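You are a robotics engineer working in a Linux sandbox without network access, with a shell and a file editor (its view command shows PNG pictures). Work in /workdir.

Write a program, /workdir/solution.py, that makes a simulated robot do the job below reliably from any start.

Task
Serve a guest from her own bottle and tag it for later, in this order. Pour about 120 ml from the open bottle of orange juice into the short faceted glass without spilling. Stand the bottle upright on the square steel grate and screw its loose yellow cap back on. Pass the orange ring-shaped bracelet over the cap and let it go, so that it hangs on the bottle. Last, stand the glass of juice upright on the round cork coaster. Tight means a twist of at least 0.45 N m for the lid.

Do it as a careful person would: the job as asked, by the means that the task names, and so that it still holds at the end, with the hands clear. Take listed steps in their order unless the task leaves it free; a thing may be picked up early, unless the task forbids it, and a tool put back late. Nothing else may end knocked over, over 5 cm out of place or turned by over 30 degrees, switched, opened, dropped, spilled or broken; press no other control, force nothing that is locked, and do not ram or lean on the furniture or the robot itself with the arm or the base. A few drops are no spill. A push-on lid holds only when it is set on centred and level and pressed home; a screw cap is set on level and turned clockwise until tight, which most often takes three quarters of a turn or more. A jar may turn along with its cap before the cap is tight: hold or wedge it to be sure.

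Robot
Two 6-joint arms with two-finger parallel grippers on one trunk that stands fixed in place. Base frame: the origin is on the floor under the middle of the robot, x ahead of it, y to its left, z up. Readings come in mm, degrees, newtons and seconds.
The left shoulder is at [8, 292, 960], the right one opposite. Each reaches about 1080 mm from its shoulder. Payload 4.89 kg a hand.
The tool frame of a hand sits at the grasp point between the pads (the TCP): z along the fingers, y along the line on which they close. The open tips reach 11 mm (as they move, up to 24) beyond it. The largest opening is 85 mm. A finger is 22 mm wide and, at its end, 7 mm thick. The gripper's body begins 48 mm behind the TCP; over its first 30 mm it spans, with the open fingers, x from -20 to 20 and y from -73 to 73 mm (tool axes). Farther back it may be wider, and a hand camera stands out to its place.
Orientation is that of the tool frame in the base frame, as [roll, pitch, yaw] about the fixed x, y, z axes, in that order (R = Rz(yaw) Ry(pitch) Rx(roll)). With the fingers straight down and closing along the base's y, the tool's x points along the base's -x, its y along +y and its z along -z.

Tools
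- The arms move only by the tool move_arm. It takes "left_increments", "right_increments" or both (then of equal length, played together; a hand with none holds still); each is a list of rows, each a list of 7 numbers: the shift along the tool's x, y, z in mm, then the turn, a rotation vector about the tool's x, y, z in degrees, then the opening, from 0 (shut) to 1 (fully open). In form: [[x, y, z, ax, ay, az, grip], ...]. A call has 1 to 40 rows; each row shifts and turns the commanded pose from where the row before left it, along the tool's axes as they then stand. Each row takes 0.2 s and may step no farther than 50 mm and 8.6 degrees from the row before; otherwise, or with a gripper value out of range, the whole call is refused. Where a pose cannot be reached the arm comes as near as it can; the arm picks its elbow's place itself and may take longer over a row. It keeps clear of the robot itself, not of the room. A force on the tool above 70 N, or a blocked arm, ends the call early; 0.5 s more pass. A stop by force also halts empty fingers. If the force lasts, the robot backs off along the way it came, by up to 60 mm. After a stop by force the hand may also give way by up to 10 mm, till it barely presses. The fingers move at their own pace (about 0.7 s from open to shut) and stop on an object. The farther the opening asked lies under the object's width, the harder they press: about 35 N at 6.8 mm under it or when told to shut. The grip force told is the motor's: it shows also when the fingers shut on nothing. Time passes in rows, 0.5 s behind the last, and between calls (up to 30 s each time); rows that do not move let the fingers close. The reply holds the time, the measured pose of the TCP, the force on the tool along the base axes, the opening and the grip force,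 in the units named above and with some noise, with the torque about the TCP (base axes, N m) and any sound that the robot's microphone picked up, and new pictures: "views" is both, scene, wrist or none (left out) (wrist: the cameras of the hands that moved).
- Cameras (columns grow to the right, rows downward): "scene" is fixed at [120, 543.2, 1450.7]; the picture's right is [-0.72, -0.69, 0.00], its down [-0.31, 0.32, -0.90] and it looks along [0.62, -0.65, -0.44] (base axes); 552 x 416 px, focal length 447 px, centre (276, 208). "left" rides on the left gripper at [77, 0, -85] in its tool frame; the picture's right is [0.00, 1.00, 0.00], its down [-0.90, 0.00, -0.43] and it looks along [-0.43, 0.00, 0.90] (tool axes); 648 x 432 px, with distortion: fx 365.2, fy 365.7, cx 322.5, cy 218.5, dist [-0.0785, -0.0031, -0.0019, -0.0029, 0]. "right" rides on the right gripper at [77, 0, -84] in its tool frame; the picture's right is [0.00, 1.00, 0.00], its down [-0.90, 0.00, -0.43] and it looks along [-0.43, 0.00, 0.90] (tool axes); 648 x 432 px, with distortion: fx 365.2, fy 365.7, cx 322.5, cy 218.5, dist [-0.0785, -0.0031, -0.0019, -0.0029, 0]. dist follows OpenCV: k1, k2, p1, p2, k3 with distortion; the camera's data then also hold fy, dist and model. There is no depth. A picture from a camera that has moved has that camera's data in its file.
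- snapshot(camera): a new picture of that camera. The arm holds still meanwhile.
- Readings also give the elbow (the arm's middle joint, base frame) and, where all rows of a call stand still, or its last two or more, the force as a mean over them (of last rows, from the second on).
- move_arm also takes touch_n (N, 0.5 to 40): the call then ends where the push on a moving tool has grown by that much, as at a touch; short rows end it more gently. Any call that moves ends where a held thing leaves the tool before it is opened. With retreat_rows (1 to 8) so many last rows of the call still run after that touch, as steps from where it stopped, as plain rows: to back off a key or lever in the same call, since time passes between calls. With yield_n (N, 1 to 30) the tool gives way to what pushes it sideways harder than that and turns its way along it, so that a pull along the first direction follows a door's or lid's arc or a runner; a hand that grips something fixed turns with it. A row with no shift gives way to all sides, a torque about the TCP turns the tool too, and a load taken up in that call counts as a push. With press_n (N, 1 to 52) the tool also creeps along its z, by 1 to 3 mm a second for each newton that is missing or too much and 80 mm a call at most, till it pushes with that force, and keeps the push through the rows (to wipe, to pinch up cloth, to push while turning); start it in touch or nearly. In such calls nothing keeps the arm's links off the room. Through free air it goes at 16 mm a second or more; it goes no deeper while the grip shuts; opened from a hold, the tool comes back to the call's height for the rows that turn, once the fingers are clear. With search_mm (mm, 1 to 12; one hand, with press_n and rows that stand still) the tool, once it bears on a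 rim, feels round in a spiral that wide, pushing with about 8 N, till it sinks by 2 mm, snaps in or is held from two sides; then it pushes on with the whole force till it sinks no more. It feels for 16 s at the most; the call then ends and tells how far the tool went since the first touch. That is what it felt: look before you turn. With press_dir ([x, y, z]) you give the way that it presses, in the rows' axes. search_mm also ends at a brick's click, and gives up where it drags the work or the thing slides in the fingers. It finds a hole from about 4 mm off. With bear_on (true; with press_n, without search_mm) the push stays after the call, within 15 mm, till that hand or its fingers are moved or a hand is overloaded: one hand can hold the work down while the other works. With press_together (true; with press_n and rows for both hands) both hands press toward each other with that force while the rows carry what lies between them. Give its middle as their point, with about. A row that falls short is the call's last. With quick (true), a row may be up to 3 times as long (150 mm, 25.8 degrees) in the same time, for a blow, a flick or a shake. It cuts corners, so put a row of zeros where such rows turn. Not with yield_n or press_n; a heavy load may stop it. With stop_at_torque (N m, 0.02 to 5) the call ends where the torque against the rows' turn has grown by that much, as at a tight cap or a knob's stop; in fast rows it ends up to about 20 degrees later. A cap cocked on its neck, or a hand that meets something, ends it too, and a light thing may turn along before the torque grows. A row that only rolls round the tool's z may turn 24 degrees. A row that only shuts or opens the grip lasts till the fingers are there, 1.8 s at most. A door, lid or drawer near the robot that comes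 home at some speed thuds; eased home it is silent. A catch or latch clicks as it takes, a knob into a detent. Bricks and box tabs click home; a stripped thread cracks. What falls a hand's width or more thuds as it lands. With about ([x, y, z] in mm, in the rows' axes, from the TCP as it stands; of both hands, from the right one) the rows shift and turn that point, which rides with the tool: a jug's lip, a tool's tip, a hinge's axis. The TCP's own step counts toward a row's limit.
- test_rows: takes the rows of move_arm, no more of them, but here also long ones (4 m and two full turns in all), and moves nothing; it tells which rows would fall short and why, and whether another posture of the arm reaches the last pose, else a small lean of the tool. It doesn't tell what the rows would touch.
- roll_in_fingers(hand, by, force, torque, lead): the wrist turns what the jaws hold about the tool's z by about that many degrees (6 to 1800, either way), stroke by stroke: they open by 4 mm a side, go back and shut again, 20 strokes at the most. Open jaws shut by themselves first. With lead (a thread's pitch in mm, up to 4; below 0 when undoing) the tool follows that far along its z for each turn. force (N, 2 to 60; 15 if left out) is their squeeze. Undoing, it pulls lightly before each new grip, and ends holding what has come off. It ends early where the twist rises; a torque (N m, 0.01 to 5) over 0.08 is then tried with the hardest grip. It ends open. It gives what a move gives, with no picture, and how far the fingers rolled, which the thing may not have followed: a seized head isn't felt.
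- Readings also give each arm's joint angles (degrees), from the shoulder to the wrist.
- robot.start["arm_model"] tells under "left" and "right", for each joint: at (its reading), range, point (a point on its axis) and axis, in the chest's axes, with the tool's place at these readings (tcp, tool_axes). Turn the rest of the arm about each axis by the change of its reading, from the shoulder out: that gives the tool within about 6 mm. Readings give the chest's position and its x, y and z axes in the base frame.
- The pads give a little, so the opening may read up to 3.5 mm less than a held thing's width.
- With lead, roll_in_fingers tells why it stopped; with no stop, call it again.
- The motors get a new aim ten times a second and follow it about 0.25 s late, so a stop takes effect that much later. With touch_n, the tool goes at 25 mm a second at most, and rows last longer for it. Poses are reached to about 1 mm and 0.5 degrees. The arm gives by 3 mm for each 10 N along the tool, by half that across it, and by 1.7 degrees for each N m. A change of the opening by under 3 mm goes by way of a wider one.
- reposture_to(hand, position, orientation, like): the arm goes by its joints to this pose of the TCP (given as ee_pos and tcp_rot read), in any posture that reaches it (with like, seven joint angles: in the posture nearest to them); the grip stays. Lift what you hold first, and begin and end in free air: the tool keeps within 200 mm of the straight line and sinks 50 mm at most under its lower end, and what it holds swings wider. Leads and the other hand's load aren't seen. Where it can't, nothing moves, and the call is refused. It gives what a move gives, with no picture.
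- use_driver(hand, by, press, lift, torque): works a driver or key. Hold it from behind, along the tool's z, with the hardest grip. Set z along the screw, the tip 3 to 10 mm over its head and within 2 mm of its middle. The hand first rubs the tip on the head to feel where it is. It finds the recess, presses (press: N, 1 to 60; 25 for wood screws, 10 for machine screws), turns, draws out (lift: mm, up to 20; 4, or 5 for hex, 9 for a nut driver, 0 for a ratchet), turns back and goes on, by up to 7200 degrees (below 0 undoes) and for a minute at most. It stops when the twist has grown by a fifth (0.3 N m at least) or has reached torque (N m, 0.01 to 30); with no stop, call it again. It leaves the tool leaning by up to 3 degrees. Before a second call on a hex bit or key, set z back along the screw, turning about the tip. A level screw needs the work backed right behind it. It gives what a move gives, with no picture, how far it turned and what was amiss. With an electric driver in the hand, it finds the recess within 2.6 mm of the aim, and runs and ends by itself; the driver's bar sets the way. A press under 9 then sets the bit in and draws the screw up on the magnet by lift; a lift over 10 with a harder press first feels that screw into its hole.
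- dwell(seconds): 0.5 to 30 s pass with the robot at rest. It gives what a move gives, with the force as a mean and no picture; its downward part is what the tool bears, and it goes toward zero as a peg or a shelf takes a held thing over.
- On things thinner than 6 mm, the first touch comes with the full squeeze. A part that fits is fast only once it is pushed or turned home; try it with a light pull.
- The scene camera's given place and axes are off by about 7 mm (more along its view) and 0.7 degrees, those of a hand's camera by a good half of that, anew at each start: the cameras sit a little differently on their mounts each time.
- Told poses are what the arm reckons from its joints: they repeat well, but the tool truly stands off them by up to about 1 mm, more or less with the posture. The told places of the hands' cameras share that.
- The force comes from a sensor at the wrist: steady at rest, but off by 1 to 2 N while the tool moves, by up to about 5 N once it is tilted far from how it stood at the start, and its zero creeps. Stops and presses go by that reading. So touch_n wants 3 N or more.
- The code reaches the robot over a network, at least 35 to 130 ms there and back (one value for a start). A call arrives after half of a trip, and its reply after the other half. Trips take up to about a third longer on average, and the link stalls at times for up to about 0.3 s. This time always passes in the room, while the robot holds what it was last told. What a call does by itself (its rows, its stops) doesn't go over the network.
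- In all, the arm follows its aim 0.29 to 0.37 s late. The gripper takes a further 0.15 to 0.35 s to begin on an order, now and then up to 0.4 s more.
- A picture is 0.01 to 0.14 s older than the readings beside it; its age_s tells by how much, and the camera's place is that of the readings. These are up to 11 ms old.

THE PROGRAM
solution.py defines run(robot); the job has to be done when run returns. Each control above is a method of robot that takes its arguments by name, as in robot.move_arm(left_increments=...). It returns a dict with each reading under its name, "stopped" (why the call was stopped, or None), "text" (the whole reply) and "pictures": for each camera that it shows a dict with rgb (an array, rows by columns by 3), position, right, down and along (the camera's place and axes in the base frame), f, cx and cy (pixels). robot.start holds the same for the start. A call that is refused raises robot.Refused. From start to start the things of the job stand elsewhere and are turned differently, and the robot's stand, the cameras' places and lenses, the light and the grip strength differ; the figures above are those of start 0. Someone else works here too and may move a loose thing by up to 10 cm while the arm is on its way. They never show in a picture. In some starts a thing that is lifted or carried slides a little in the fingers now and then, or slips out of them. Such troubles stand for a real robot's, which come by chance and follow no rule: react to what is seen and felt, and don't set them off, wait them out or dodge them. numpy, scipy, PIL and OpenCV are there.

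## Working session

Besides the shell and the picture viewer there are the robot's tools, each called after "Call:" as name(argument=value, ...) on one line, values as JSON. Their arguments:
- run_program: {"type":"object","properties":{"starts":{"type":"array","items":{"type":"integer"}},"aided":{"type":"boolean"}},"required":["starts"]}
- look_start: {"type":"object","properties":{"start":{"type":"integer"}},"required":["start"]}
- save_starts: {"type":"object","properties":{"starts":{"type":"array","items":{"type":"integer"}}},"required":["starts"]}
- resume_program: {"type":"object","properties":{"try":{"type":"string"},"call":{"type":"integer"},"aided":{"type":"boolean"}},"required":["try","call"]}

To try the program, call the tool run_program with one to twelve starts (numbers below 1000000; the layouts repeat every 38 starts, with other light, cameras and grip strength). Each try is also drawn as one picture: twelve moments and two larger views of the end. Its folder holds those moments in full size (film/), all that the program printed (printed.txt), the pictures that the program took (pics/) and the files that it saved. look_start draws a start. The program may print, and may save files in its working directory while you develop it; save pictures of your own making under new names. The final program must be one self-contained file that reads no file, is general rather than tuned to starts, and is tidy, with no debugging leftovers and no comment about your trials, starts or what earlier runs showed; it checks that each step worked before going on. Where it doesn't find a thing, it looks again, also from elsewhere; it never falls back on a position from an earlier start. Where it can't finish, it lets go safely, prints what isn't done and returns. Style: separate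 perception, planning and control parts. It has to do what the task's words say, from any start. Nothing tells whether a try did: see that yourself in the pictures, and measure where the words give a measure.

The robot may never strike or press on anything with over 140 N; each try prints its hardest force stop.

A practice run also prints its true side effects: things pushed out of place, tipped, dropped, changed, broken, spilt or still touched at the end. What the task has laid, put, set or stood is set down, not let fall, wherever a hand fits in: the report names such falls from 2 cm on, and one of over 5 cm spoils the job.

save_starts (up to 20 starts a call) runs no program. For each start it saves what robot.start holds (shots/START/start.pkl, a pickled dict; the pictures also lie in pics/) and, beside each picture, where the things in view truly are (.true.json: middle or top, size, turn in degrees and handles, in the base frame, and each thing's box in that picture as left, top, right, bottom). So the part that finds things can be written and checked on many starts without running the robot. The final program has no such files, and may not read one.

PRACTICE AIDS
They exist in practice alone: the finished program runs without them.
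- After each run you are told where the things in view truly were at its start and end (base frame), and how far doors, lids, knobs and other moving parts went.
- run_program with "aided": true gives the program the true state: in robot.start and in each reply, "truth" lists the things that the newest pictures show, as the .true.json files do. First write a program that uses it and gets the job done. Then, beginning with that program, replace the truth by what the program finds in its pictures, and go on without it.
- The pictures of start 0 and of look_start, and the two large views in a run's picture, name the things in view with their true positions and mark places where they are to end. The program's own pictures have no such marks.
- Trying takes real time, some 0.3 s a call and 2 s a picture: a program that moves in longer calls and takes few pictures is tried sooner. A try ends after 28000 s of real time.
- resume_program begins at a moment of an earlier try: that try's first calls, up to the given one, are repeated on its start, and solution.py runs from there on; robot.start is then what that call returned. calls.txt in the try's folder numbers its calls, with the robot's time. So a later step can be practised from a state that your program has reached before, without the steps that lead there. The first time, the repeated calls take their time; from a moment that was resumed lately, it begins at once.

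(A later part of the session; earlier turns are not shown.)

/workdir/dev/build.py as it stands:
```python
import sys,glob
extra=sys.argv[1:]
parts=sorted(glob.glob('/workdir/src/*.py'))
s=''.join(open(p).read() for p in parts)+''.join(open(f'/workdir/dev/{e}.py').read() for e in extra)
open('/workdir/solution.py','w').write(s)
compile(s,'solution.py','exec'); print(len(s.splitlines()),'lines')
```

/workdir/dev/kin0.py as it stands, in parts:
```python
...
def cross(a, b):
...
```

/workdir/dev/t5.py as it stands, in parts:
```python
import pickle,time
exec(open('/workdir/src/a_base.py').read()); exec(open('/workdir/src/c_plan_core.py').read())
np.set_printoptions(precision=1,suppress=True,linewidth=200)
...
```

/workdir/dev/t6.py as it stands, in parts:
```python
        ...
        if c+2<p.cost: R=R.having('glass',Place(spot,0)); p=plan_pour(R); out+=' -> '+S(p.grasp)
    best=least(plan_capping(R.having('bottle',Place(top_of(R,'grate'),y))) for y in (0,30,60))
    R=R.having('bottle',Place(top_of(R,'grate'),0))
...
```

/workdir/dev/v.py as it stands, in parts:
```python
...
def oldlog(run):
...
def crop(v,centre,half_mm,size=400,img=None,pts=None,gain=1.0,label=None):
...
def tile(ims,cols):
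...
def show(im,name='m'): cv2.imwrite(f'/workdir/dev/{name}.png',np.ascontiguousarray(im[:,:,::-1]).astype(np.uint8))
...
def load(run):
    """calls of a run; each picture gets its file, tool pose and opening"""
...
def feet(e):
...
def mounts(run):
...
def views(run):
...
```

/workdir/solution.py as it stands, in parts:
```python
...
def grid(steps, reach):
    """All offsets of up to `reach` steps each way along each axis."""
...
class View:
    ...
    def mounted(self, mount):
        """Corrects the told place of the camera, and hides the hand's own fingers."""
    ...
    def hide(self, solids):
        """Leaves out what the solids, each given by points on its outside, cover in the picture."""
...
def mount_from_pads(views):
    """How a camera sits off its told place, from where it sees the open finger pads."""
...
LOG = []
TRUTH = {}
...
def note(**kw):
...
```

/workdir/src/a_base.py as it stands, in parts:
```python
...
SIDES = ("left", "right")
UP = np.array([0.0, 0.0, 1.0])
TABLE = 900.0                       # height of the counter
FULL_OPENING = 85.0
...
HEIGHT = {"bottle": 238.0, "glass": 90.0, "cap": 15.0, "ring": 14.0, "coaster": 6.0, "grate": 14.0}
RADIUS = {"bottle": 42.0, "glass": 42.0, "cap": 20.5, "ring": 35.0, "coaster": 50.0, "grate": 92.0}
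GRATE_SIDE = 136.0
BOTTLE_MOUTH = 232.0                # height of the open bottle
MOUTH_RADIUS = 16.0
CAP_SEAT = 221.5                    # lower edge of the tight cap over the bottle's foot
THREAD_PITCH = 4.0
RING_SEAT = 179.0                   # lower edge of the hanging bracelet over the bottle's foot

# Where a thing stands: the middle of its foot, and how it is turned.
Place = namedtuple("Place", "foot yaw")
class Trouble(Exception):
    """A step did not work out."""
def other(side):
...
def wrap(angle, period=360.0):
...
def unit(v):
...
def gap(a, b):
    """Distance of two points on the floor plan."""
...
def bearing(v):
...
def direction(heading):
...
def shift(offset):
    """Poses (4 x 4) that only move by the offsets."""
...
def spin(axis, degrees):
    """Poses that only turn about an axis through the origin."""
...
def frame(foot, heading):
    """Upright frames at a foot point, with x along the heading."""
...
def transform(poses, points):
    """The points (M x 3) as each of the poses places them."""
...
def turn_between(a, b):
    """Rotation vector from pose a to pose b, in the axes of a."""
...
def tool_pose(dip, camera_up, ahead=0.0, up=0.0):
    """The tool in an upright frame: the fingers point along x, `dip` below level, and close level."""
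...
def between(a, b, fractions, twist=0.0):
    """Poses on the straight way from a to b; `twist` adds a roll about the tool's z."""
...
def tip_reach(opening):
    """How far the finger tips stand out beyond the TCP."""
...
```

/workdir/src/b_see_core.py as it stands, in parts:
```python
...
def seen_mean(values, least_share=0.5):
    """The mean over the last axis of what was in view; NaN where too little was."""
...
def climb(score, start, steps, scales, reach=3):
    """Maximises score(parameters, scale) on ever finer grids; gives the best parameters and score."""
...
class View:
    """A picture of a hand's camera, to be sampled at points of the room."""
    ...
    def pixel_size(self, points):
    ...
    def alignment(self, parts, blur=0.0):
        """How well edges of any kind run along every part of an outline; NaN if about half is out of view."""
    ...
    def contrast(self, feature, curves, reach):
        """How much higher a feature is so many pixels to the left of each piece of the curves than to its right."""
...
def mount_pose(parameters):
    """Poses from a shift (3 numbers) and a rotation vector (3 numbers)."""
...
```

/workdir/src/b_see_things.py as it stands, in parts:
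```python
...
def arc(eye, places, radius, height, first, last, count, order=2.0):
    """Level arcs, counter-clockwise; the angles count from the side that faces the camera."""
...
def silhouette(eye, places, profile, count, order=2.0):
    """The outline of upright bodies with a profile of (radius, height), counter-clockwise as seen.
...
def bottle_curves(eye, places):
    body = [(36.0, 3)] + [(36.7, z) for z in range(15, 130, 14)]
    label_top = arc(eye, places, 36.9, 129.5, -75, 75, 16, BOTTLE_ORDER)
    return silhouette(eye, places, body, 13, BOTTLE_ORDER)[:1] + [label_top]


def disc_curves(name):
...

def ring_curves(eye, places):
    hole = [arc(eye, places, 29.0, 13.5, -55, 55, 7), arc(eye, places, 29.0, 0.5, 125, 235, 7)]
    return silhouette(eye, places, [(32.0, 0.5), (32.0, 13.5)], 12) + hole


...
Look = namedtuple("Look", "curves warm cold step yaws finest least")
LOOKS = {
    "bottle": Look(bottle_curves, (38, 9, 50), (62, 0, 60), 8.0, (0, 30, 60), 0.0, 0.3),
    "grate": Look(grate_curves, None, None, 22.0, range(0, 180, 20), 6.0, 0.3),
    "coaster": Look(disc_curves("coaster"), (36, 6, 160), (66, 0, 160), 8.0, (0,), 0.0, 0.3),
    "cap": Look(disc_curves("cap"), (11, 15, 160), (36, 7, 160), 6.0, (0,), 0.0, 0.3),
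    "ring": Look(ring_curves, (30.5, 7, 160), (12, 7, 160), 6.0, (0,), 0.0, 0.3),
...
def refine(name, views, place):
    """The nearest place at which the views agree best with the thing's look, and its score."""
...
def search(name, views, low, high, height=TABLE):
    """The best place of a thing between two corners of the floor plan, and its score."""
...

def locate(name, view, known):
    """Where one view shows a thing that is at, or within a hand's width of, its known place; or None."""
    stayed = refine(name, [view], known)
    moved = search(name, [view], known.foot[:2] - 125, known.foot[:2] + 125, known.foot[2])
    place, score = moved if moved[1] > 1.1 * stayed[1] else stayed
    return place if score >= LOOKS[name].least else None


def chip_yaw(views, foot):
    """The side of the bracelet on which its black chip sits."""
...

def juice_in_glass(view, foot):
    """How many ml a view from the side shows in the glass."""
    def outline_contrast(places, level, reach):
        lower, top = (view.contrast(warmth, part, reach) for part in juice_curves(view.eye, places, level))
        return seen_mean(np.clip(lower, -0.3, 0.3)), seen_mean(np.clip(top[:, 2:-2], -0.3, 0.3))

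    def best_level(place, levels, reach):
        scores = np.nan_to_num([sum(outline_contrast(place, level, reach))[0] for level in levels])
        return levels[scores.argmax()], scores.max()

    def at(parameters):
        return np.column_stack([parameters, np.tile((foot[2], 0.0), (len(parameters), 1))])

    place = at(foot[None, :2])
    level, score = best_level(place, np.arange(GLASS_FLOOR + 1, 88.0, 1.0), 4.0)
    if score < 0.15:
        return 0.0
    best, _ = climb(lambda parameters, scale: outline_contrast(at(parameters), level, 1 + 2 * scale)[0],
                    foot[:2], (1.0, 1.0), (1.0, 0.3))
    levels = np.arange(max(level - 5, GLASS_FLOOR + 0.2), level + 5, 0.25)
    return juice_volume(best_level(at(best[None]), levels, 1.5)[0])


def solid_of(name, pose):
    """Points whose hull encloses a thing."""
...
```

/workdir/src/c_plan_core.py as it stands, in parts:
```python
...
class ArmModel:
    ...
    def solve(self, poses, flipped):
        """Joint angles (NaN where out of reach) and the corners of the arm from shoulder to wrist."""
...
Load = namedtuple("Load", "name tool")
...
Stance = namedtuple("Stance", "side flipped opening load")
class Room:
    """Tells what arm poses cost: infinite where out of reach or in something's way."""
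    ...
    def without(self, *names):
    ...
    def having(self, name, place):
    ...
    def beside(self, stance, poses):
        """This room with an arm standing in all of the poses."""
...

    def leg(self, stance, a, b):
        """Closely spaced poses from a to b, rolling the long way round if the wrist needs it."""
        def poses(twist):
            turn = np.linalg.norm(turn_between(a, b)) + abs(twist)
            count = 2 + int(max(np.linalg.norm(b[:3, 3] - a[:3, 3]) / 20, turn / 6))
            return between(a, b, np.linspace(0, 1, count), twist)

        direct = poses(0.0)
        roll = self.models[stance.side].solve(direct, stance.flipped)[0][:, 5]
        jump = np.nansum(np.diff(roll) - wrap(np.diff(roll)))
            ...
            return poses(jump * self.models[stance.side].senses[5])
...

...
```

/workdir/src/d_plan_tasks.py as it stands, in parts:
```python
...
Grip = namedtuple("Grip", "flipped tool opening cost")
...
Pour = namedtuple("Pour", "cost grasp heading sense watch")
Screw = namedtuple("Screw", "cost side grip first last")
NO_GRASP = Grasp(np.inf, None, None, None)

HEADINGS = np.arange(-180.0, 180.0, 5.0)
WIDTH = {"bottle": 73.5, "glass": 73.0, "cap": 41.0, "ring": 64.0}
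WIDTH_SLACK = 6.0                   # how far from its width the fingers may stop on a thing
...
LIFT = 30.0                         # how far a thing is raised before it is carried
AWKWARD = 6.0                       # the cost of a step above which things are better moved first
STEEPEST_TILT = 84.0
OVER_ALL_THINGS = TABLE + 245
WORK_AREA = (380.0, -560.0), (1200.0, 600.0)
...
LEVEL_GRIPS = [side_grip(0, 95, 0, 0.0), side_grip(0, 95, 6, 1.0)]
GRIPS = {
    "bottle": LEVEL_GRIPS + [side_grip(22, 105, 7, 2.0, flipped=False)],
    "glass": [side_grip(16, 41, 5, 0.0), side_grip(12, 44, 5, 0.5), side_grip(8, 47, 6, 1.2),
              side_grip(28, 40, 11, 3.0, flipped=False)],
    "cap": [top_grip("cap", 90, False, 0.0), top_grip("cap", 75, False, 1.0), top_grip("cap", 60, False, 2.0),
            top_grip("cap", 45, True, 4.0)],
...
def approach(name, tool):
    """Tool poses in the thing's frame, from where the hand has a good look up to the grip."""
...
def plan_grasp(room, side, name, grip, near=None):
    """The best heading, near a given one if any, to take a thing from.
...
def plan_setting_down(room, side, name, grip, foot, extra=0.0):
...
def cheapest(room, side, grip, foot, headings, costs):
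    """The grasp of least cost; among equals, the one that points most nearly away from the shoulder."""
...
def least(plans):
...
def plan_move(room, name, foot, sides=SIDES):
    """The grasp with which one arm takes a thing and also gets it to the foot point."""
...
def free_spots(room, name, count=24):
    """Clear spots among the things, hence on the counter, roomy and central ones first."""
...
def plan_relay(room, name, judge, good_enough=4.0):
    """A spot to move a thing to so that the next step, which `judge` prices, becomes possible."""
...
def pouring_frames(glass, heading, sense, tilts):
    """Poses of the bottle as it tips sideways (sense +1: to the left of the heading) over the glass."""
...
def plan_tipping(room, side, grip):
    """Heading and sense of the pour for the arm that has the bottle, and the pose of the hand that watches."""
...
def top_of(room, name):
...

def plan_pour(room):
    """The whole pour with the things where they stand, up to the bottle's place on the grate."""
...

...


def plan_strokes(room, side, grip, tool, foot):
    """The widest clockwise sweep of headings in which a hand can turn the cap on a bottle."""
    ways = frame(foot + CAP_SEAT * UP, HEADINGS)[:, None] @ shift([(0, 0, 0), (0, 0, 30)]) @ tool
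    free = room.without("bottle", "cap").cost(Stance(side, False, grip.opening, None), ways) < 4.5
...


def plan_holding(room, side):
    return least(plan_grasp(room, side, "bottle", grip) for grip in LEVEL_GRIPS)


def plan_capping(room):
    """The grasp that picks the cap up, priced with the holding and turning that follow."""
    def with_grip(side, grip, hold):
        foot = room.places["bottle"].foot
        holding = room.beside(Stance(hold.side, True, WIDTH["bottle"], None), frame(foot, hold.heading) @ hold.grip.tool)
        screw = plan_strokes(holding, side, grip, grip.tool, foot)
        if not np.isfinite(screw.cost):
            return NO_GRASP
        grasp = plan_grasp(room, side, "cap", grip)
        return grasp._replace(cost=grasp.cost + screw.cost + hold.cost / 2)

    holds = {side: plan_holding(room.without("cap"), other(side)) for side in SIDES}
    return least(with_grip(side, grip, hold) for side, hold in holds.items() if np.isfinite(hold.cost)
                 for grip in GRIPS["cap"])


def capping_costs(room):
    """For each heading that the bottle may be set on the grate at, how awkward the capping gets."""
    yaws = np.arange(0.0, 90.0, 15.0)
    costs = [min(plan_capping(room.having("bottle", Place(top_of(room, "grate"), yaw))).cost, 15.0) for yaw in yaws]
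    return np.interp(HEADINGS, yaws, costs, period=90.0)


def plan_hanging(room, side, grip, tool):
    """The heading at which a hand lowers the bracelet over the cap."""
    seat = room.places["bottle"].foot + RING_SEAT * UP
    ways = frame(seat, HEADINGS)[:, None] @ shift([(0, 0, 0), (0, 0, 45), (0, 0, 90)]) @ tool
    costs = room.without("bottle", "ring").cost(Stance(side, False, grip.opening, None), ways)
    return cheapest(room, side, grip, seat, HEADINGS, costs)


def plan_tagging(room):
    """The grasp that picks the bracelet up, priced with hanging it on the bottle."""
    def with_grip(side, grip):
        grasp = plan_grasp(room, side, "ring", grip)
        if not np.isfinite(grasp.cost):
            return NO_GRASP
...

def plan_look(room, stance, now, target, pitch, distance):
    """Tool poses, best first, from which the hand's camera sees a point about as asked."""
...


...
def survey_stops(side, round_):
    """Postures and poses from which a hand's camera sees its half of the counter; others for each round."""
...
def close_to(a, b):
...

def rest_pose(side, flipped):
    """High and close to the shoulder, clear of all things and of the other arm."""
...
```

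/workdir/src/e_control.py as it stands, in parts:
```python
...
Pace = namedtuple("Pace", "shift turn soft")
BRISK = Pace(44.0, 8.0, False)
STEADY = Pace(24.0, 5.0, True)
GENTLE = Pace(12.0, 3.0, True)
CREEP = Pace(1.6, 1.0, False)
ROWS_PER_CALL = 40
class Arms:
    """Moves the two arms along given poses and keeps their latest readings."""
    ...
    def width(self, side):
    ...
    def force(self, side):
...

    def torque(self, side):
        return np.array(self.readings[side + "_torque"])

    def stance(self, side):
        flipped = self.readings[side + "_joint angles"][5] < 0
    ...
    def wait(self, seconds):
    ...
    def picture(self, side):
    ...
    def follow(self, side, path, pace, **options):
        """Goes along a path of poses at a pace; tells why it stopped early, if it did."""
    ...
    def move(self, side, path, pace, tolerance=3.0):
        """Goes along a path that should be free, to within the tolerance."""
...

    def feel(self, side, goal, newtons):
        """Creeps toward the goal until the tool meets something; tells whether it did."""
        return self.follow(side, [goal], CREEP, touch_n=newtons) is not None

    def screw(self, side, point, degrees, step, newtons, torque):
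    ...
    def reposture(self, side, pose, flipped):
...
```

View /workdir/dev/m.png

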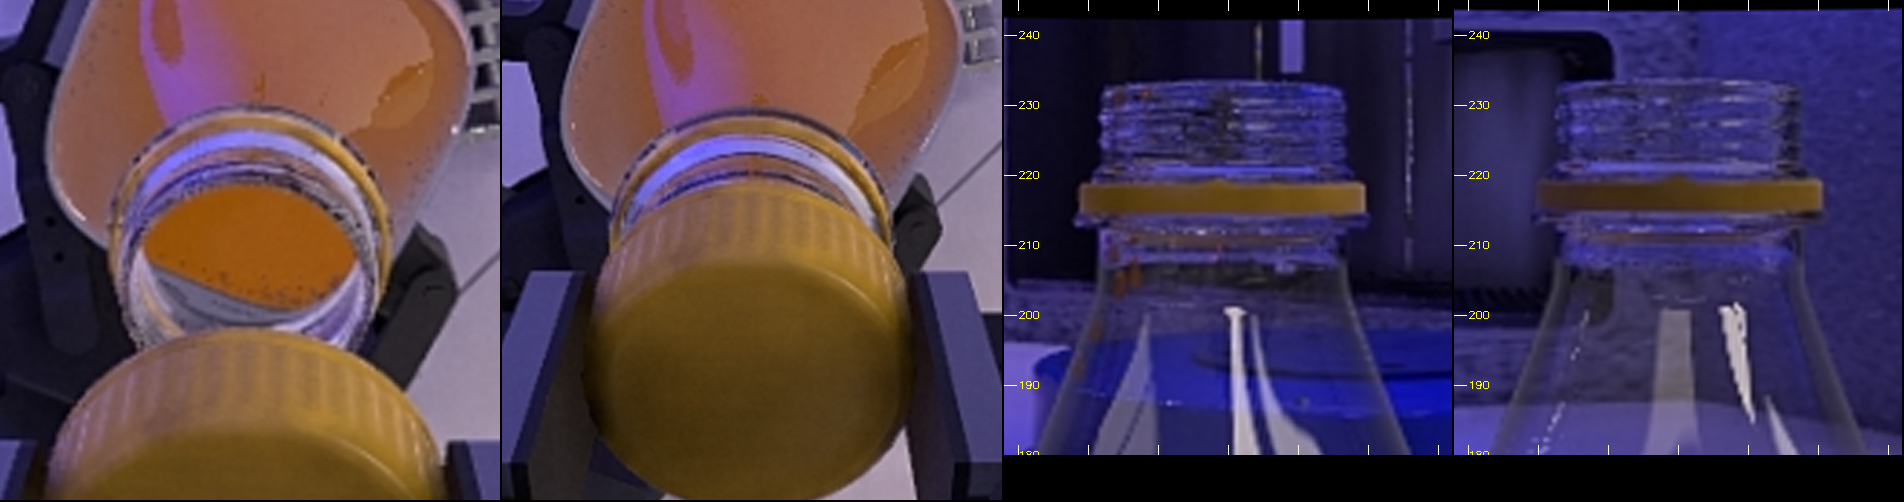

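```bash
cd /workdir; python - <<'E'
def edit(p,*pairs):
    s=open(p).read()
    for a,b in pairs:
        assert s.count(a)==1,(p,a,s.count(a)); s=s.replace(a,b)
    open(p,'w').write(s)
edit('src/b_see_things.py',
('''def juice_in_glass(view, foot):''','''def level_places(spots, height):
    return np.column_stack([spots, np.tile((height, 0.0), (len(spots), 1))])


def find_collar(view, foot):
    """Where the yellow collar under the thread shows the bottle's foot to be; None if it isn't near there."""
    def score(spots, scale):
        places = level_places(spots, foot[2])
        lower, upper = (view.contrast(warmth, arc(view.eye, places, radius, height, -95, 95, 25), 1.5 + scale)
                        for radius, height in ((20.4, 214.5), (18.7, 219.0)))
        lower, upper = (np.maximum(seen_mean(np.clip(edge, -0.25, 0.25)), 0) for edge in (lower, -upper))
        return np.sqrt(lower * upper)

    best, value = climb(score, foot[:2], (1.0, 1.0), (0.7, 0.15), 14)
    return (np.append(best, foot[2]) if value > 0.06 else None), value


def slid(tool, thing, slides):
    """Poses of a held thing that has slid along the tool's x and z and turned between the pads (N x 3)."""
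    pads = tool @ shift((0, 0, tip_reach(60.0) - 8))
    return pads @ shift(np.insert(slides[:, :2], 1, 0.0, axis=1)) @ spin((0, 1, 0), slides[:, 2]) @ np.linalg.inv(pads) @ thing


def fit_held(name, views, tool, thing, steps=(0.5, 0.5, 1.2)):
    """The pose in which the views show a thing that was at a known pose in the fingers, and how much better it fits."""
    outlines = [LOOKS[name].curves(transform(np.linalg.inv(thing), view.eye[None])[0], np.zeros((1, 4)))
                for view in views]

    def score(slides, scale):
        poses = slid(tool, thing, slides)
        return seen_mean(np.transpose([
            view.alignment([transform(poses, part[0]) for part in parts], round(scale / view.pixel_size(thing[:3, 3])) / 2)
            for view, parts in zip(views, outlines)]), 0.0)

    best, value = climb(score, np.zeros(3), steps, (4.0, 2.0, 1.0, 0.3))
    return best, value, score(np.zeros((1, 3)), 0.3)[0]


def juice_in_glass(view, foot):'''),
('''    def at(parameters):
        return np.column_stack([parameters, np.tile((foot[2], 0.0), (len(parameters), 1))])

    place = at(foot[None, :2])
''','''    place = level_places(foot[None, :2], foot[2])
'''),
('outline_contrast(at(parameters), level,','outline_contrast(level_places(spots, foot[2]), level,'),
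('climb(lambda parameters, scale: outline_contrast(','climb(lambda spots, scale: outline_contrast('),
('best_level(at(best[None]), levels','best_level(level_places(best[None], foot[2]), levels'),
('''def ring_curves(eye, places):''','''def cap_curves(eye, places):
    return disc_curves("cap")(eye, places) + [arc(eye, places, 19.8, 15.0, -60, 60, 9)]


def ring_curves(eye, places):'''),
('Look(disc_curves("cap"), (11','Look(cap_curves, (11'))
E
python - <<'E'
exec(open('/workdir/dev/v.py').read())
O=oldlog('006_start2')
M=mount_pose(pickle.load(open('runs/010_start2/mounts.pkl','rb'))['right'])
ims=[]
for c,p,T,w,tag in O[6:10]:
    v=View(p,T,w,M); f,val=find_collar(v,np.array([721.,-154,914])); print(f,val)
    if f is not None:
        pl=level_places(f[None,:2],914); ims.append(crop(v,(718,-157,914+218),36,380,gain=1.5,pts=np.array([arc(v.eye,pl,20.4,214.5,-95,95,25),arc(v.eye,pl,18.7,219,-95,95,25)])))
def held(name,v,th):
    b,val,v0=fit_held(name,[v],v.tool,th); print(name,b,val,v0)
    P=slid(v.tool,th,b[None]); parts=LOOKS[name].curves(transform(np.linalg.inv(th),v.eye[None])[0],np.zeros((1,4)))
    ims.append(crop(v,th[:3,3]+(0,0,7),RADIUS[name]+12,380,gain=1.5,pts=np.concatenate([transform(P,p[0])[0] for p in parts])))
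for run in ('010_start2','010_start10'):
    notes=[e for e in load(run) if e.get('what')=='hold']
    hold=[v for v in views(run) if any(t.startswith('check_hold') for t in v.e['tags'])]
    for v,n in zip(hold,notes):
        name,tool=n['load']
        if name=='cap': held(name,v,v.tool@np.linalg.inv(tool)); print('   believed',(v.tool@np.linalg.inv(tool))[:3,3],v.e['truth'].get('cap'))
O=oldlog('007_start2')
for c,p,T,w,tag in O[6:10]:
    v=View(p,T,w,M); th=frame(T[:3,3]-(0,0,21.6),0); held('ring',v,th)
show(tile(ims,5))
E
```

```text
[ 717.1 -156.4  914. ] 0.19278396728330555
[ 717.35 -156.4   914.  ] 0.1891306644864755
[ 717.2 -157.1  914. ] 0.0944904894839535
None 0.04907575067111155
cap [-3.05  2.9   7.56] 0.5263305306434631 0.26329344511032104
   believed [ 699.05 -281.03  929.7 ] {'name': 'lid', 'centre': [700.0, -280.0, 937.0], 'size': [41.0, 41.0, 15.0], 'yaw': -90.0, 'tilt': 0, 'foot_top_z': [929.0, 945.0]}
cap [-5.35  8.85  0.36] 0.5706971883773804 0.20854657888412476
   believed [ 361.05 -319.3  1267.4 ] {'name': 'lid', 'centre': [362.0, -320.0, 1274.0], 'size': [41.0, 41.0, 15.0], 'yaw': -145.0, 'tilt': 1, 'foot_top_z': [1267.0, 1282.0]}
cap [-3.5   4.5   5.64] 0.5531657338142395 0.07162070274353027
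   believed [499.97 -99.37 929.8 ] {'name': 'lid', 'centre': [501.0, -100.0, 937.0], 'size': [41.0, 41.0, 15.0], 'yaw': -90.0, 'tilt': 0, 'foot_top_z': [930.0, 945.0]}
ring [2.45 0.25 0.  ] 0.5007312297821045 0.17149712145328522
ring [ 2.5   0.7  -0.84] 0.5033579468727112 0.10659994930028915
ring [-5.7   6.75  2.64] 0.5230509638786316 0.1295931488275528
ring [3.55 1.65 3.84] 0.21937301754951477 0.05010339245200157
```

View /workdir/dev/m.png

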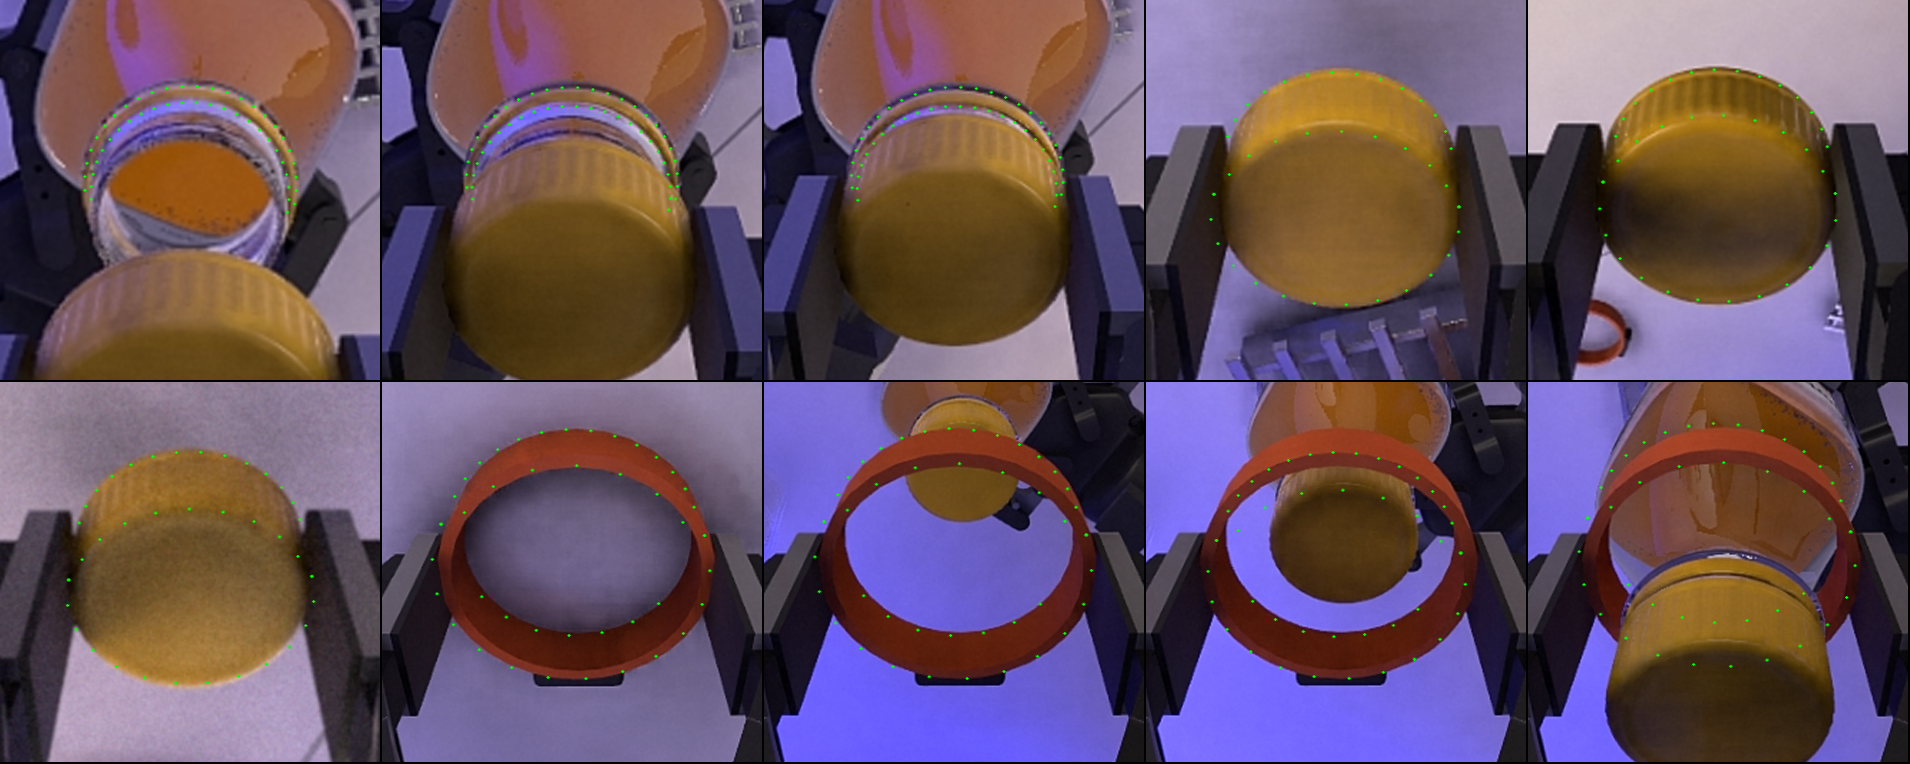

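```bash
cd /workdir; python - <<'E'
exec(open('/workdir/dev/v.py').read())
ims=[]
for run in ('010_start2','010_start8','010_start10','009_start5'):
    V=[v for v in views(run) if 'spot:bottle' in v.e['tags']][:2]
    for v in V:
        p=feet(v.e)['bottle']; pl=np.array([[*p.foot,p.yaw]])
        d=unit((p.foot-v.eye)*[1,1,0])
        r,s=refine('bottle',[v],p)
        out=[]
        for part in (0,1):
            ts=np.arange(-10,10.1,0.25); P=pl+np.c_[ts[:,None]*d,0*ts]
            sc=v.alignment(bottle_curves(v.eye,P)[part:part+1],0.5); out.append(ts[np.nanargmax(sc)])
        print(run,v.e['n'],'depth err %.1f lat %.1f'%((r.foot-p.foot)@d,np.cross(d,r.foot-p.foot)[2]),'score %.2f'%s,'per part',out)
        if v is V[1]: ims.append(crop(v,p.foot+(0,0,55),95,480,gain=1.4,pts=np.concatenate([c[0] for c in bottle_curves(v.eye,pl)])))
show(tile(ims,4))
E
```

```text
010_start2 25 depth err 2.4 lat -0.6 score 0.54 per part [np.float64(0.0), np.float64(5.25)]
010_start2 28 depth err 6.5 lat -3.3 score 0.50 per part [np.float64(-1.0), np.float64(6.75)]
010_start8 25 depth err 5.9 lat 1.3 score 0.59 per part [np.float64(0.5), np.float64(7.0)]
010_start8 27 depth err 9.0 lat -1.2 score 0.53 per part [np.float64(0.75), np.float64(10.0)]
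010_start10 27 depth err -0.5 lat -0.6 score 0.57 per part [np.float64(-1.75), np.float64(1.5)]
010_start10 29 depth err 1.3 lat 0.3 score 0.46 per part [np.float64(-1.75), np.float64(4.0)]
009_start5 25 depth err 2.0 lat -2.5 score 0.51 per part [np.float64(0.5), np.float64(5.0)]
009_start5 28 depth err 1.7 lat -2.4 score 0.43 per part [np.float64(0.75), np.float64(8.5)]
```

View /workdir/dev/m.png

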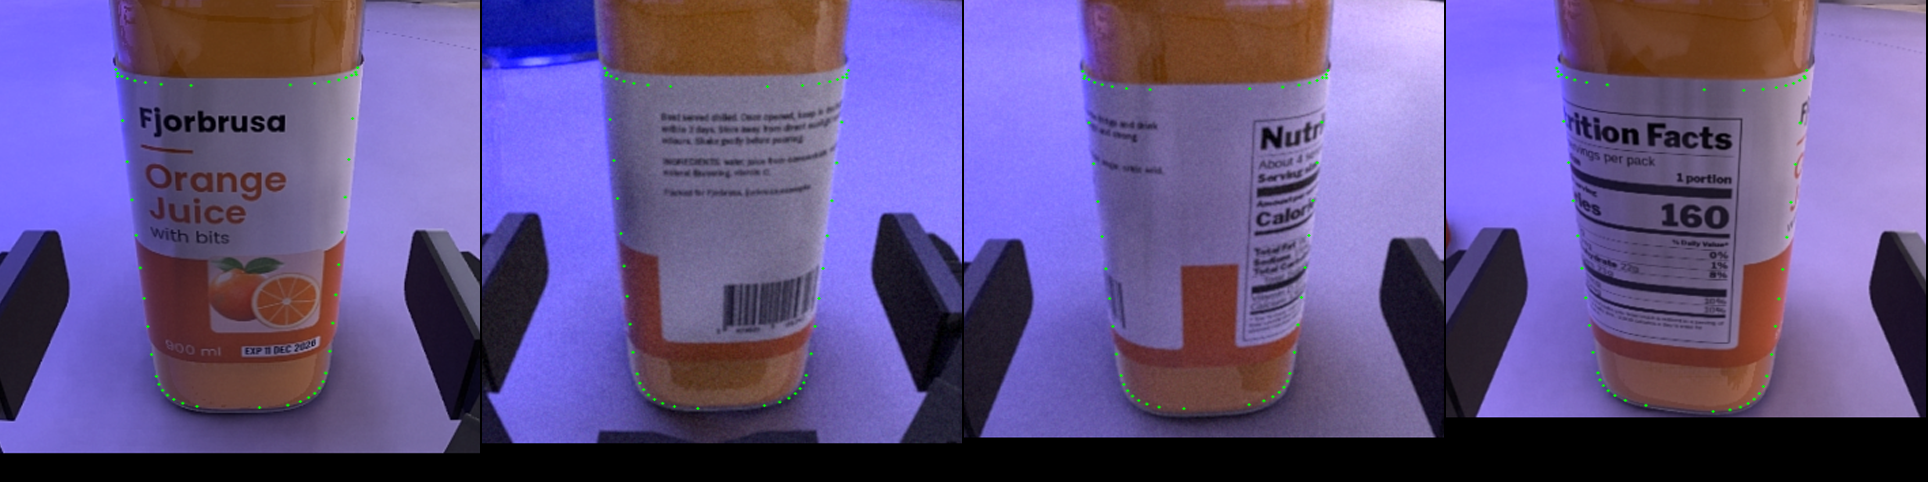

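```bash
cd /workdir; python - <<'E'
exec(open('/workdir/dev/v.py').read())
S=[]
for run in ('010_start2','010_start8','010_start10','009_start5','009_start2','009_start0'):
    S+=[v for v in views(run) if 'spot:bottle' in v.e['tags']]
for lt,r,rl,order in ((129.5,36.7,36.9,1.42),(131.5,36.7,36.9,1.42),(131.5,37.2,37.2,1.42),(132.2,37.2,37.2,1.42),(131.8,37.2,37.2,1.5),(131.8,37.5,37.4,1.55),(131.8,37.2,37.2,1.35)):
    def bc(eye,places):
        body=[(36.0,3)]+[(r,z) for z in range(15,130,14)]
        return silhouette(eye,places,body,13,order)[:1]+[arc(eye,places,rl,lt,-75,75,16,order)]
    LOOKS['bottle']=LOOKS['bottle']._replace(curves=bc); E=[]
    for v in S:
        p=feet(v.e)['bottle']; d=unit((p.foot-v.eye)*[1,1,0]); q,s=refine('bottle',[v],p)
        E.append(((q.foot-p.foot)@d,np.cross(d,q.foot-p.foot)[2],abs(wrap(q.yaw-p.yaw,90)),s))
    E=np.array(E); print(lt,r,rl,order,'mean',E.mean(0),'sd',E.std(0),'max',np.abs(E).max(0))
E
```

```text
129.5 36.7 36.9 1.42 mean [ 3.35 -0.79  6.51  0.52] sd [2.41 1.66 7.61 0.04] max [ 9.01  3.3  28.8   0.59]
131.5 36.7 36.9 1.42 mean [ 0.03 -0.29  2.44  0.64] sd [1.13 1.36 3.37 0.05] max [ 3.01  3.68 17.2   0.72]
131.5 37.2 37.2 1.42 mean [ 0.59 -0.23  2.5   0.66] sd [1.14 1.32 3.28 0.05] max [ 2.78  3.68 17.    0.73]
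132.2 37.2 37.2 1.42 mean [-0.14 -0.13  2.52  0.67] sd [1.13 1.33 2.86 0.05] max [ 3.01  3.9  14.6   0.73]
131.8 37.2 37.2 1.5 mean [-0.54 -0.29  2.28  0.66] sd [1.12 1.3  3.39 0.05] max [ 3.08  3.02 17.    0.72]
131.8 37.5 37.4 1.55 mean [-0.67 -0.27  2.31  0.65] sd [1.17 1.31 3.32 0.05] max [ 3.36  2.79 17.    0.71]
131.8 37.2 37.2 1.35 mean [ 1.08 -0.1   2.55  0.65] sd [1.14 1.39 2.49 0.05] max [ 3.49  4.34 12.6   0.71]
```

```bash
cd /workdir; cat > dev/ed.py <<'E'
def edit(p,*pairs):
    p='/workdir/'+p; s=open(p).read()
    for a,b in pairs:
        assert s.count(a)==1,(p,a,s.count(a)); s=s.replace(a,b)
    open(p,'w').write(s)
def cut(p,a,b,new):
    p='/workdir/'+p; s=open(p).read(); assert s.count(a)==1,(a,s.count(a)); i=s.index(a); j=s.index(b,i) if b else len(s)
    open(p,'w').write(s[:i]+new+s[j:])
E
python - <<'E'
exec(open('/workdir/dev/ed.py').read())
edit('src/b_see_things.py',('[(36.7, z) for z in range(15, 130, 14)]','[(37.2, z) for z in range(15, 130, 14)]'),('36.9, 129.5,','37.2, 132.0,'),
('''def locate(name, view, known):
    """Where one view shows a thing that is at, or within a hand's width of, its known place; or None."""''','''def locate(name, view, known, reach):
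    """Where one view shows a thing that is at its known place or within reach of it; or None."""'''),
('known.foot[:2] - 125, known.foot[:2] + 125','known.foot[:2] - reach, known.foot[:2] + reach'),
('    return (np.append(best, foot[2]) if value > 0.06 else None), value','    return np.append(best, foot[2]) if value > 0.06 else None'))
edit('src/a_base.py',('CAP_SEAT = 221.5                    # lower edge of the tight cap over the bottle\'s foot\nTHREAD_PITCH = 4.0\nRING_SEAT = 179.0                   # lower edge of the hanging bracelet over the bottle\'s foot\n',
'SEAT = {"cap": 225.0, "ring": 181.0}  # how high over the bottle\'s foot each comes to lie when it is laid on\n'))
cut('src/c_plan_core.py','    def leg(self, stance, a, b):',None,'''    def leg(self, stance, a, b, swing):
        """Closely spaced poses from a to b, rolling the long way round if the wrist needs it.

        The tool goes straight, or with `swing` the wrist goes on an arc round the shoulder.
        """
        model = self.models[stance.side]

        def poses(twist):
            turn = np.linalg.norm(turn_between(a, b)) + abs(twist)
            count = 2 + int(max(np.linalg.norm(b[:3, 3] - a[:3, 3]) / 20, turn / (4 if swing else 6)))
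            path = between(a, b, np.linspace(0, 1, count), twist)
            if swing:
                wrists = (path[:, :3, 3] - model.hand_length * path[:, :3, 2] - model.base) * [1, 1, 0]
                radii, angles = (np.linspace(*ends[[0, -1]], count)
                                 for ends in (np.linalg.norm(wrists, axis=1), bearing(wrists)))
                path[:, :3, 3] += radii[:, None] * direction(angles) - wrists
            return path

        direct = poses(0.0)
        roll = model.solve(direct, stance.flipped)[0][:, 5]
        jump = np.nansum(np.diff(roll) - wrap(np.diff(roll)))
        if abs(jump) > 180 and not (stance.load and stance.load.name in VESSELS):
            return poses(jump * model.senses[5])
        return direct

    def _risk(self, load, path):
        """What it costs to carry a thing high up, or over the glass."""
        feet = transform(path, np.linalg.inv(load.tool)[None, :3, 3])[:, 0]
        risk = np.sum(feet[:, 2] - TABLE) / (600 if load.name in VESSELS else 3000)
        if "glass" in self.places:
            risk += 0.3 * np.sum(np.linalg.norm((feet - self.places["glass"].foot)[:, :2], axis=1) < 90)
        return risk

    def route(self, stance, start, goal):
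        """A free path of closely spaced poses from start to goal, or None."""
        base = self.models[stance.side].base

        def aside(pose, lift, pull):
            return shift(lift * UP - pull * unit((pose[:3, 3] - base) * [1, 1, 0])) @ pose

        def detours():
            yield []
            for lift, pull in sorted(itertools.product((0, 50, 110, 180, 260, 330), (0, 90, 180, 280)), key=sum)[1:]:
                top = min(start[2, 3], goal[2, 3]) + lift
                yield [aside(pose, max(0, top - pose[2, 3]), pull) for pose in (start, goal)]
            chance = np.random.default_rng(0)
            for tried in range(160):
                middle = shift(chance.normal(0, 130, 3) * [1, 1, 0]) @ between(start, goal, [chance.random()])[0]
                lifts = chance.uniform(0, (200, 300, 200)) * (tried >= 20)
                corners = [aside(pose, lift, chance.uniform(0, 120)) for pose, lift in zip((start, middle, goal), lifts)]
                yield corners if tried >= 20 else [middle]

        ends = self.cost(stance, np.array([[start], [goal]]))
        if not np.isfinite(ends[1]):
            return None
        best, best_cost = None, np.inf
        for tried, (corners, swing) in enumerate(itertools.product(detours(), (False, True))):
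            corners = [start] + corners + [goal]
            path = np.concatenate([self.leg(stance, a, b, swing)[1:] for a, b in zip(corners, corners[1:])])
            cost = 0.02 * len(path) + (self._risk(stance.load, path) if stance.load else 0.0)
            if cost + ends[1] < best_cost:
                away = np.linalg.norm(path[:, :3, 3] - start[:3, 3], axis=1) > (0 if np.isfinite(ends[0]) else 30)
                away[-1] = True
                cost += self.cost(stance, path[None, away.argmax():])[0]
                if cost < best_cost:
                    best, best_cost = path, cost
            if best is not None and tried >= 87:
                break
        return best
''')
edit('src/a_base.py',('GRATE_SIDE = 136.0\n','VESSELS = ("bottle", "glass")\nGRATE_SIDE = 136.0\n'))
edit('src/d_plan_tasks.py',('Screw = namedtuple("Screw", "cost side grip first last")','Screw = namedtuple("Screw", "cost side grip first last")\nHandover = namedtuple("Handover", "cost give receive")'),
('foot + CAP_SEAT * UP, HEADINGS','foot + SEAT["cap"] * UP, HEADINGS'),
('def plan_strokes(room, side, grip, tool, foot):','def plan_strokes(room, side, grip):'),
('''    ways = frame(foot + SEAT["cap"] * UP, HEADINGS)[:, None] @ shift([(0, 0, 0), (0, 0, 30)]) @ tool
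    free = room.without("bottle", "cap")''','''    ways = frame(seat_of(room, "cap"), HEADINGS)[:, None] @ shift([(0, 0, -4), (0, 0, 35)]) @ grip.tool
    free = room.without("bottle")'''),
('''def plan_pour(room):''','''def seat_of(room, name):
    return room.places["bottle"].foot + SEAT[name] * UP


def ground_under(room, spot):
    """The point of the counter, grate or coaster below a spot."""
    for name, radius in (("grate", GRATE_SIDE / 2), ("coaster", RADIUS["coaster"] - 5)):
        if name in room.places:
            x, y, _ = transform(np.linalg.inv(frame(*room.places[name])), spot[None])[0]
            if (max(abs(x), abs(y)) if name == "grate" else math.hypot(x, y)) < radius:
                return np.append(spot[:2], TABLE + HEIGHT[name])
    return np.append(spot[:2], TABLE)


def plan_pour(room):'''))
cut('src/d_plan_tasks.py','def plan_holding(room, side):','def plan_look(','''def plan_holding(room, side):
    return least(plan_grasp(room, side, "bottle", grip) for grip in LEVEL_GRIPS)


def plan_turning(room, side):
    return least(plan_strokes(room, side, grip) for grip in GRIPS["cap"])


def plan_tightening(room):
    """The grasp that holds the bottle, priced with how well the other hand can then turn the cap."""
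    def with_holder(side):
        hold = plan_holding(room, side)
        if not np.isfinite(hold.cost):
            return NO_GRASP
        pose = frame(room.places["bottle"].foot, hold.heading) @ hold.grip.tool
        turn = plan_turning(room.beside(Stance(side, True, WIDTH["bottle"], None), pose), other(side))
        return hold._replace(cost=hold.cost / 2 + turn.cost)

    return least(with_holder(side) for side in SIDES)


def tightening_costs(room):
    """For each heading that the bottle may be set on the grate at, how awkward it gets to tighten the cap."""
    yaws = np.arange(0.0, 90.0, 15.0)
    costs = [min(plan_tightening(room.having("bottle", Place(top_of(room, "grate"), yaw))).cost, 15.0) for yaw in yaws]
    return np.interp(HEADINGS, yaws, costs, period=90.0)


def plan_lowering(room, side, name, grip):
    """The heading at which a hand lowers the cap or the bracelet over the bottle's neck."""
    seat = seat_of(room, name)
    ways = frame(seat, HEADINGS)[:, None] @ shift([(0, 0, 0), (0, 0, 45), (0, 0, 90)]) @ grip.tool
    costs = room.without("bottle", name).cost(Stance(side, False, grip.opening, None), ways)
    return cheapest(room, side, grip, seat, HEADINGS, costs)


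def plan_fetching(room, name):
    """The grasp that picks the cap or the bracelet up, priced with lowering it over the neck."""
    def with_grip(side, grip):
        grasp = plan_grasp(room, side, name, grip)
        if not np.isfinite(grasp.cost):
            return NO_GRASP
        return grasp._replace(cost=grasp.cost + plan_lowering(room, side, name, grip).cost)

    return least(with_grip(side, grip) for side in SIDES for grip in GRIPS[name])


def plan_handovers(room, side, tool):
    """Ways, best first, for a hand that has the cap upside down to offer its top to the other hand."""
    grip = GRIPS["cap"][0]
    spots = np.array(list(itertools.product((520.0, 620.0, 720.0), (-120.0, 0.0, 120.0), (1080.0, 1200.0))))
    turns = np.array(list(itertools.product(np.arange(-180.0, 180.0, 20.0), (65.0, 90.0, 115.0), range(0, 360, 45))))
    turns = spin(UP, turns[:, 0]) @ spin((0, 1, 0), turns[:, 1]) @ spin(UP, turns[:, 2])
    caps = (shift(spots)[:, None] @ turns).reshape(-1, 4, 4)
    giver = Stance(side, False, WIDTH["cap"], Load("cap", tool))
    receiver = Stance(other(side), False, grip.opening, None)
    over = shift(HEIGHT["cap"] * UP) @ spin((1, 1, 0), 180.0)
    receive = caps[:, None] @ over @ approach("cap", grip.tool)
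    costs = room.cost(receiver, receive) + (caps[:, 2, 3] - TABLE) / 200
    possible = np.isfinite(costs)
    costs[possible] += room.cost(giver, caps[possible, None] @ shift([(0, 0, 0), (0, 0, 60)]) @ tool)
    for i in np.argsort(costs)[:np.isfinite(costs).sum()]:
        if np.isfinite(room.beside(giver, caps[i] @ tool).cost(receiver, receive[i, None, :1])[0]):
            yield Handover(costs[i], caps[i] @ tool, receive[i])


''')
cut('src/d_plan_tasks.py','def rest_pose(side, flipped):',None,'''def raised_pose(side, flipped, x, y, z, heading):
    """A pose of the left hand, or its mirror image for the right one."""
    sign = 1 if side == "left" else -1
    return frame((x, sign * y, z), sign * heading) @ tool_pose(20 if flipped else 90, flipped)


def rest_poses(side, flipped):
    """High and close to the shoulder, clear of all things; the later ones make more room for the other arm."""
    rows = (((560, 420, 1280, 25), (470, 540, 1300, 55), (470, 540, 1480, 55)) if flipped else
            ((360, 320, 1290, 0), (330, 330, 1480, 0)))
    return [raised_pose(side, flipped, *row) for row in rows]


def flipping_pose(side, flipped):
    """Where the wrist changes its posture: far enough inward for the shoulder to swing out as it does."""
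    return raised_pose(side, flipped, *((600, 320, 1290, 10) if flipped else (400, 240, 1290, 0)))

''')
edit('src/e_control.py',
('''    def stance(self, side):''','''    def twist(self, side, point):
        """The torque on the tool about the upright through a point, in N m."""
        lever = (self.pose(side)[:3, 3] - point) / 1000
        return self.readings[side + "_torque"][2] + np.cross(lever, self.force(side))[2]

    def is_shut(self, side):
        return self.command[side] == 0

    def stance(self, side):'''),
('''    def torque(self, side):
        return np.array(self.readings[side + "_torque"])

''',''),
('''        return self.follow(side, [goal], CREEP, touch_n=newtons) is not None
''','''        stopped = self.follow(side, [goal], pace, touch_n=newtons)
        if stopped and "as much as was asked" not in stopped:
            raise Trouble(f"the {side} arm was {stopped}")
        return stopped is not None
'''),
('def feel(self, side, goal, newtons):','def feel(self, side, goal, newtons, pace=CREEP):'),
('CREEP = Pace(1.6, 1.0, False)','PROBE = Pace(5.0, 2.0, False)\nCREEP = Pace(1.6, 1.0, False)'))
E
cat > src/f_bench.py <<'E'


ATTEMPTS = 5
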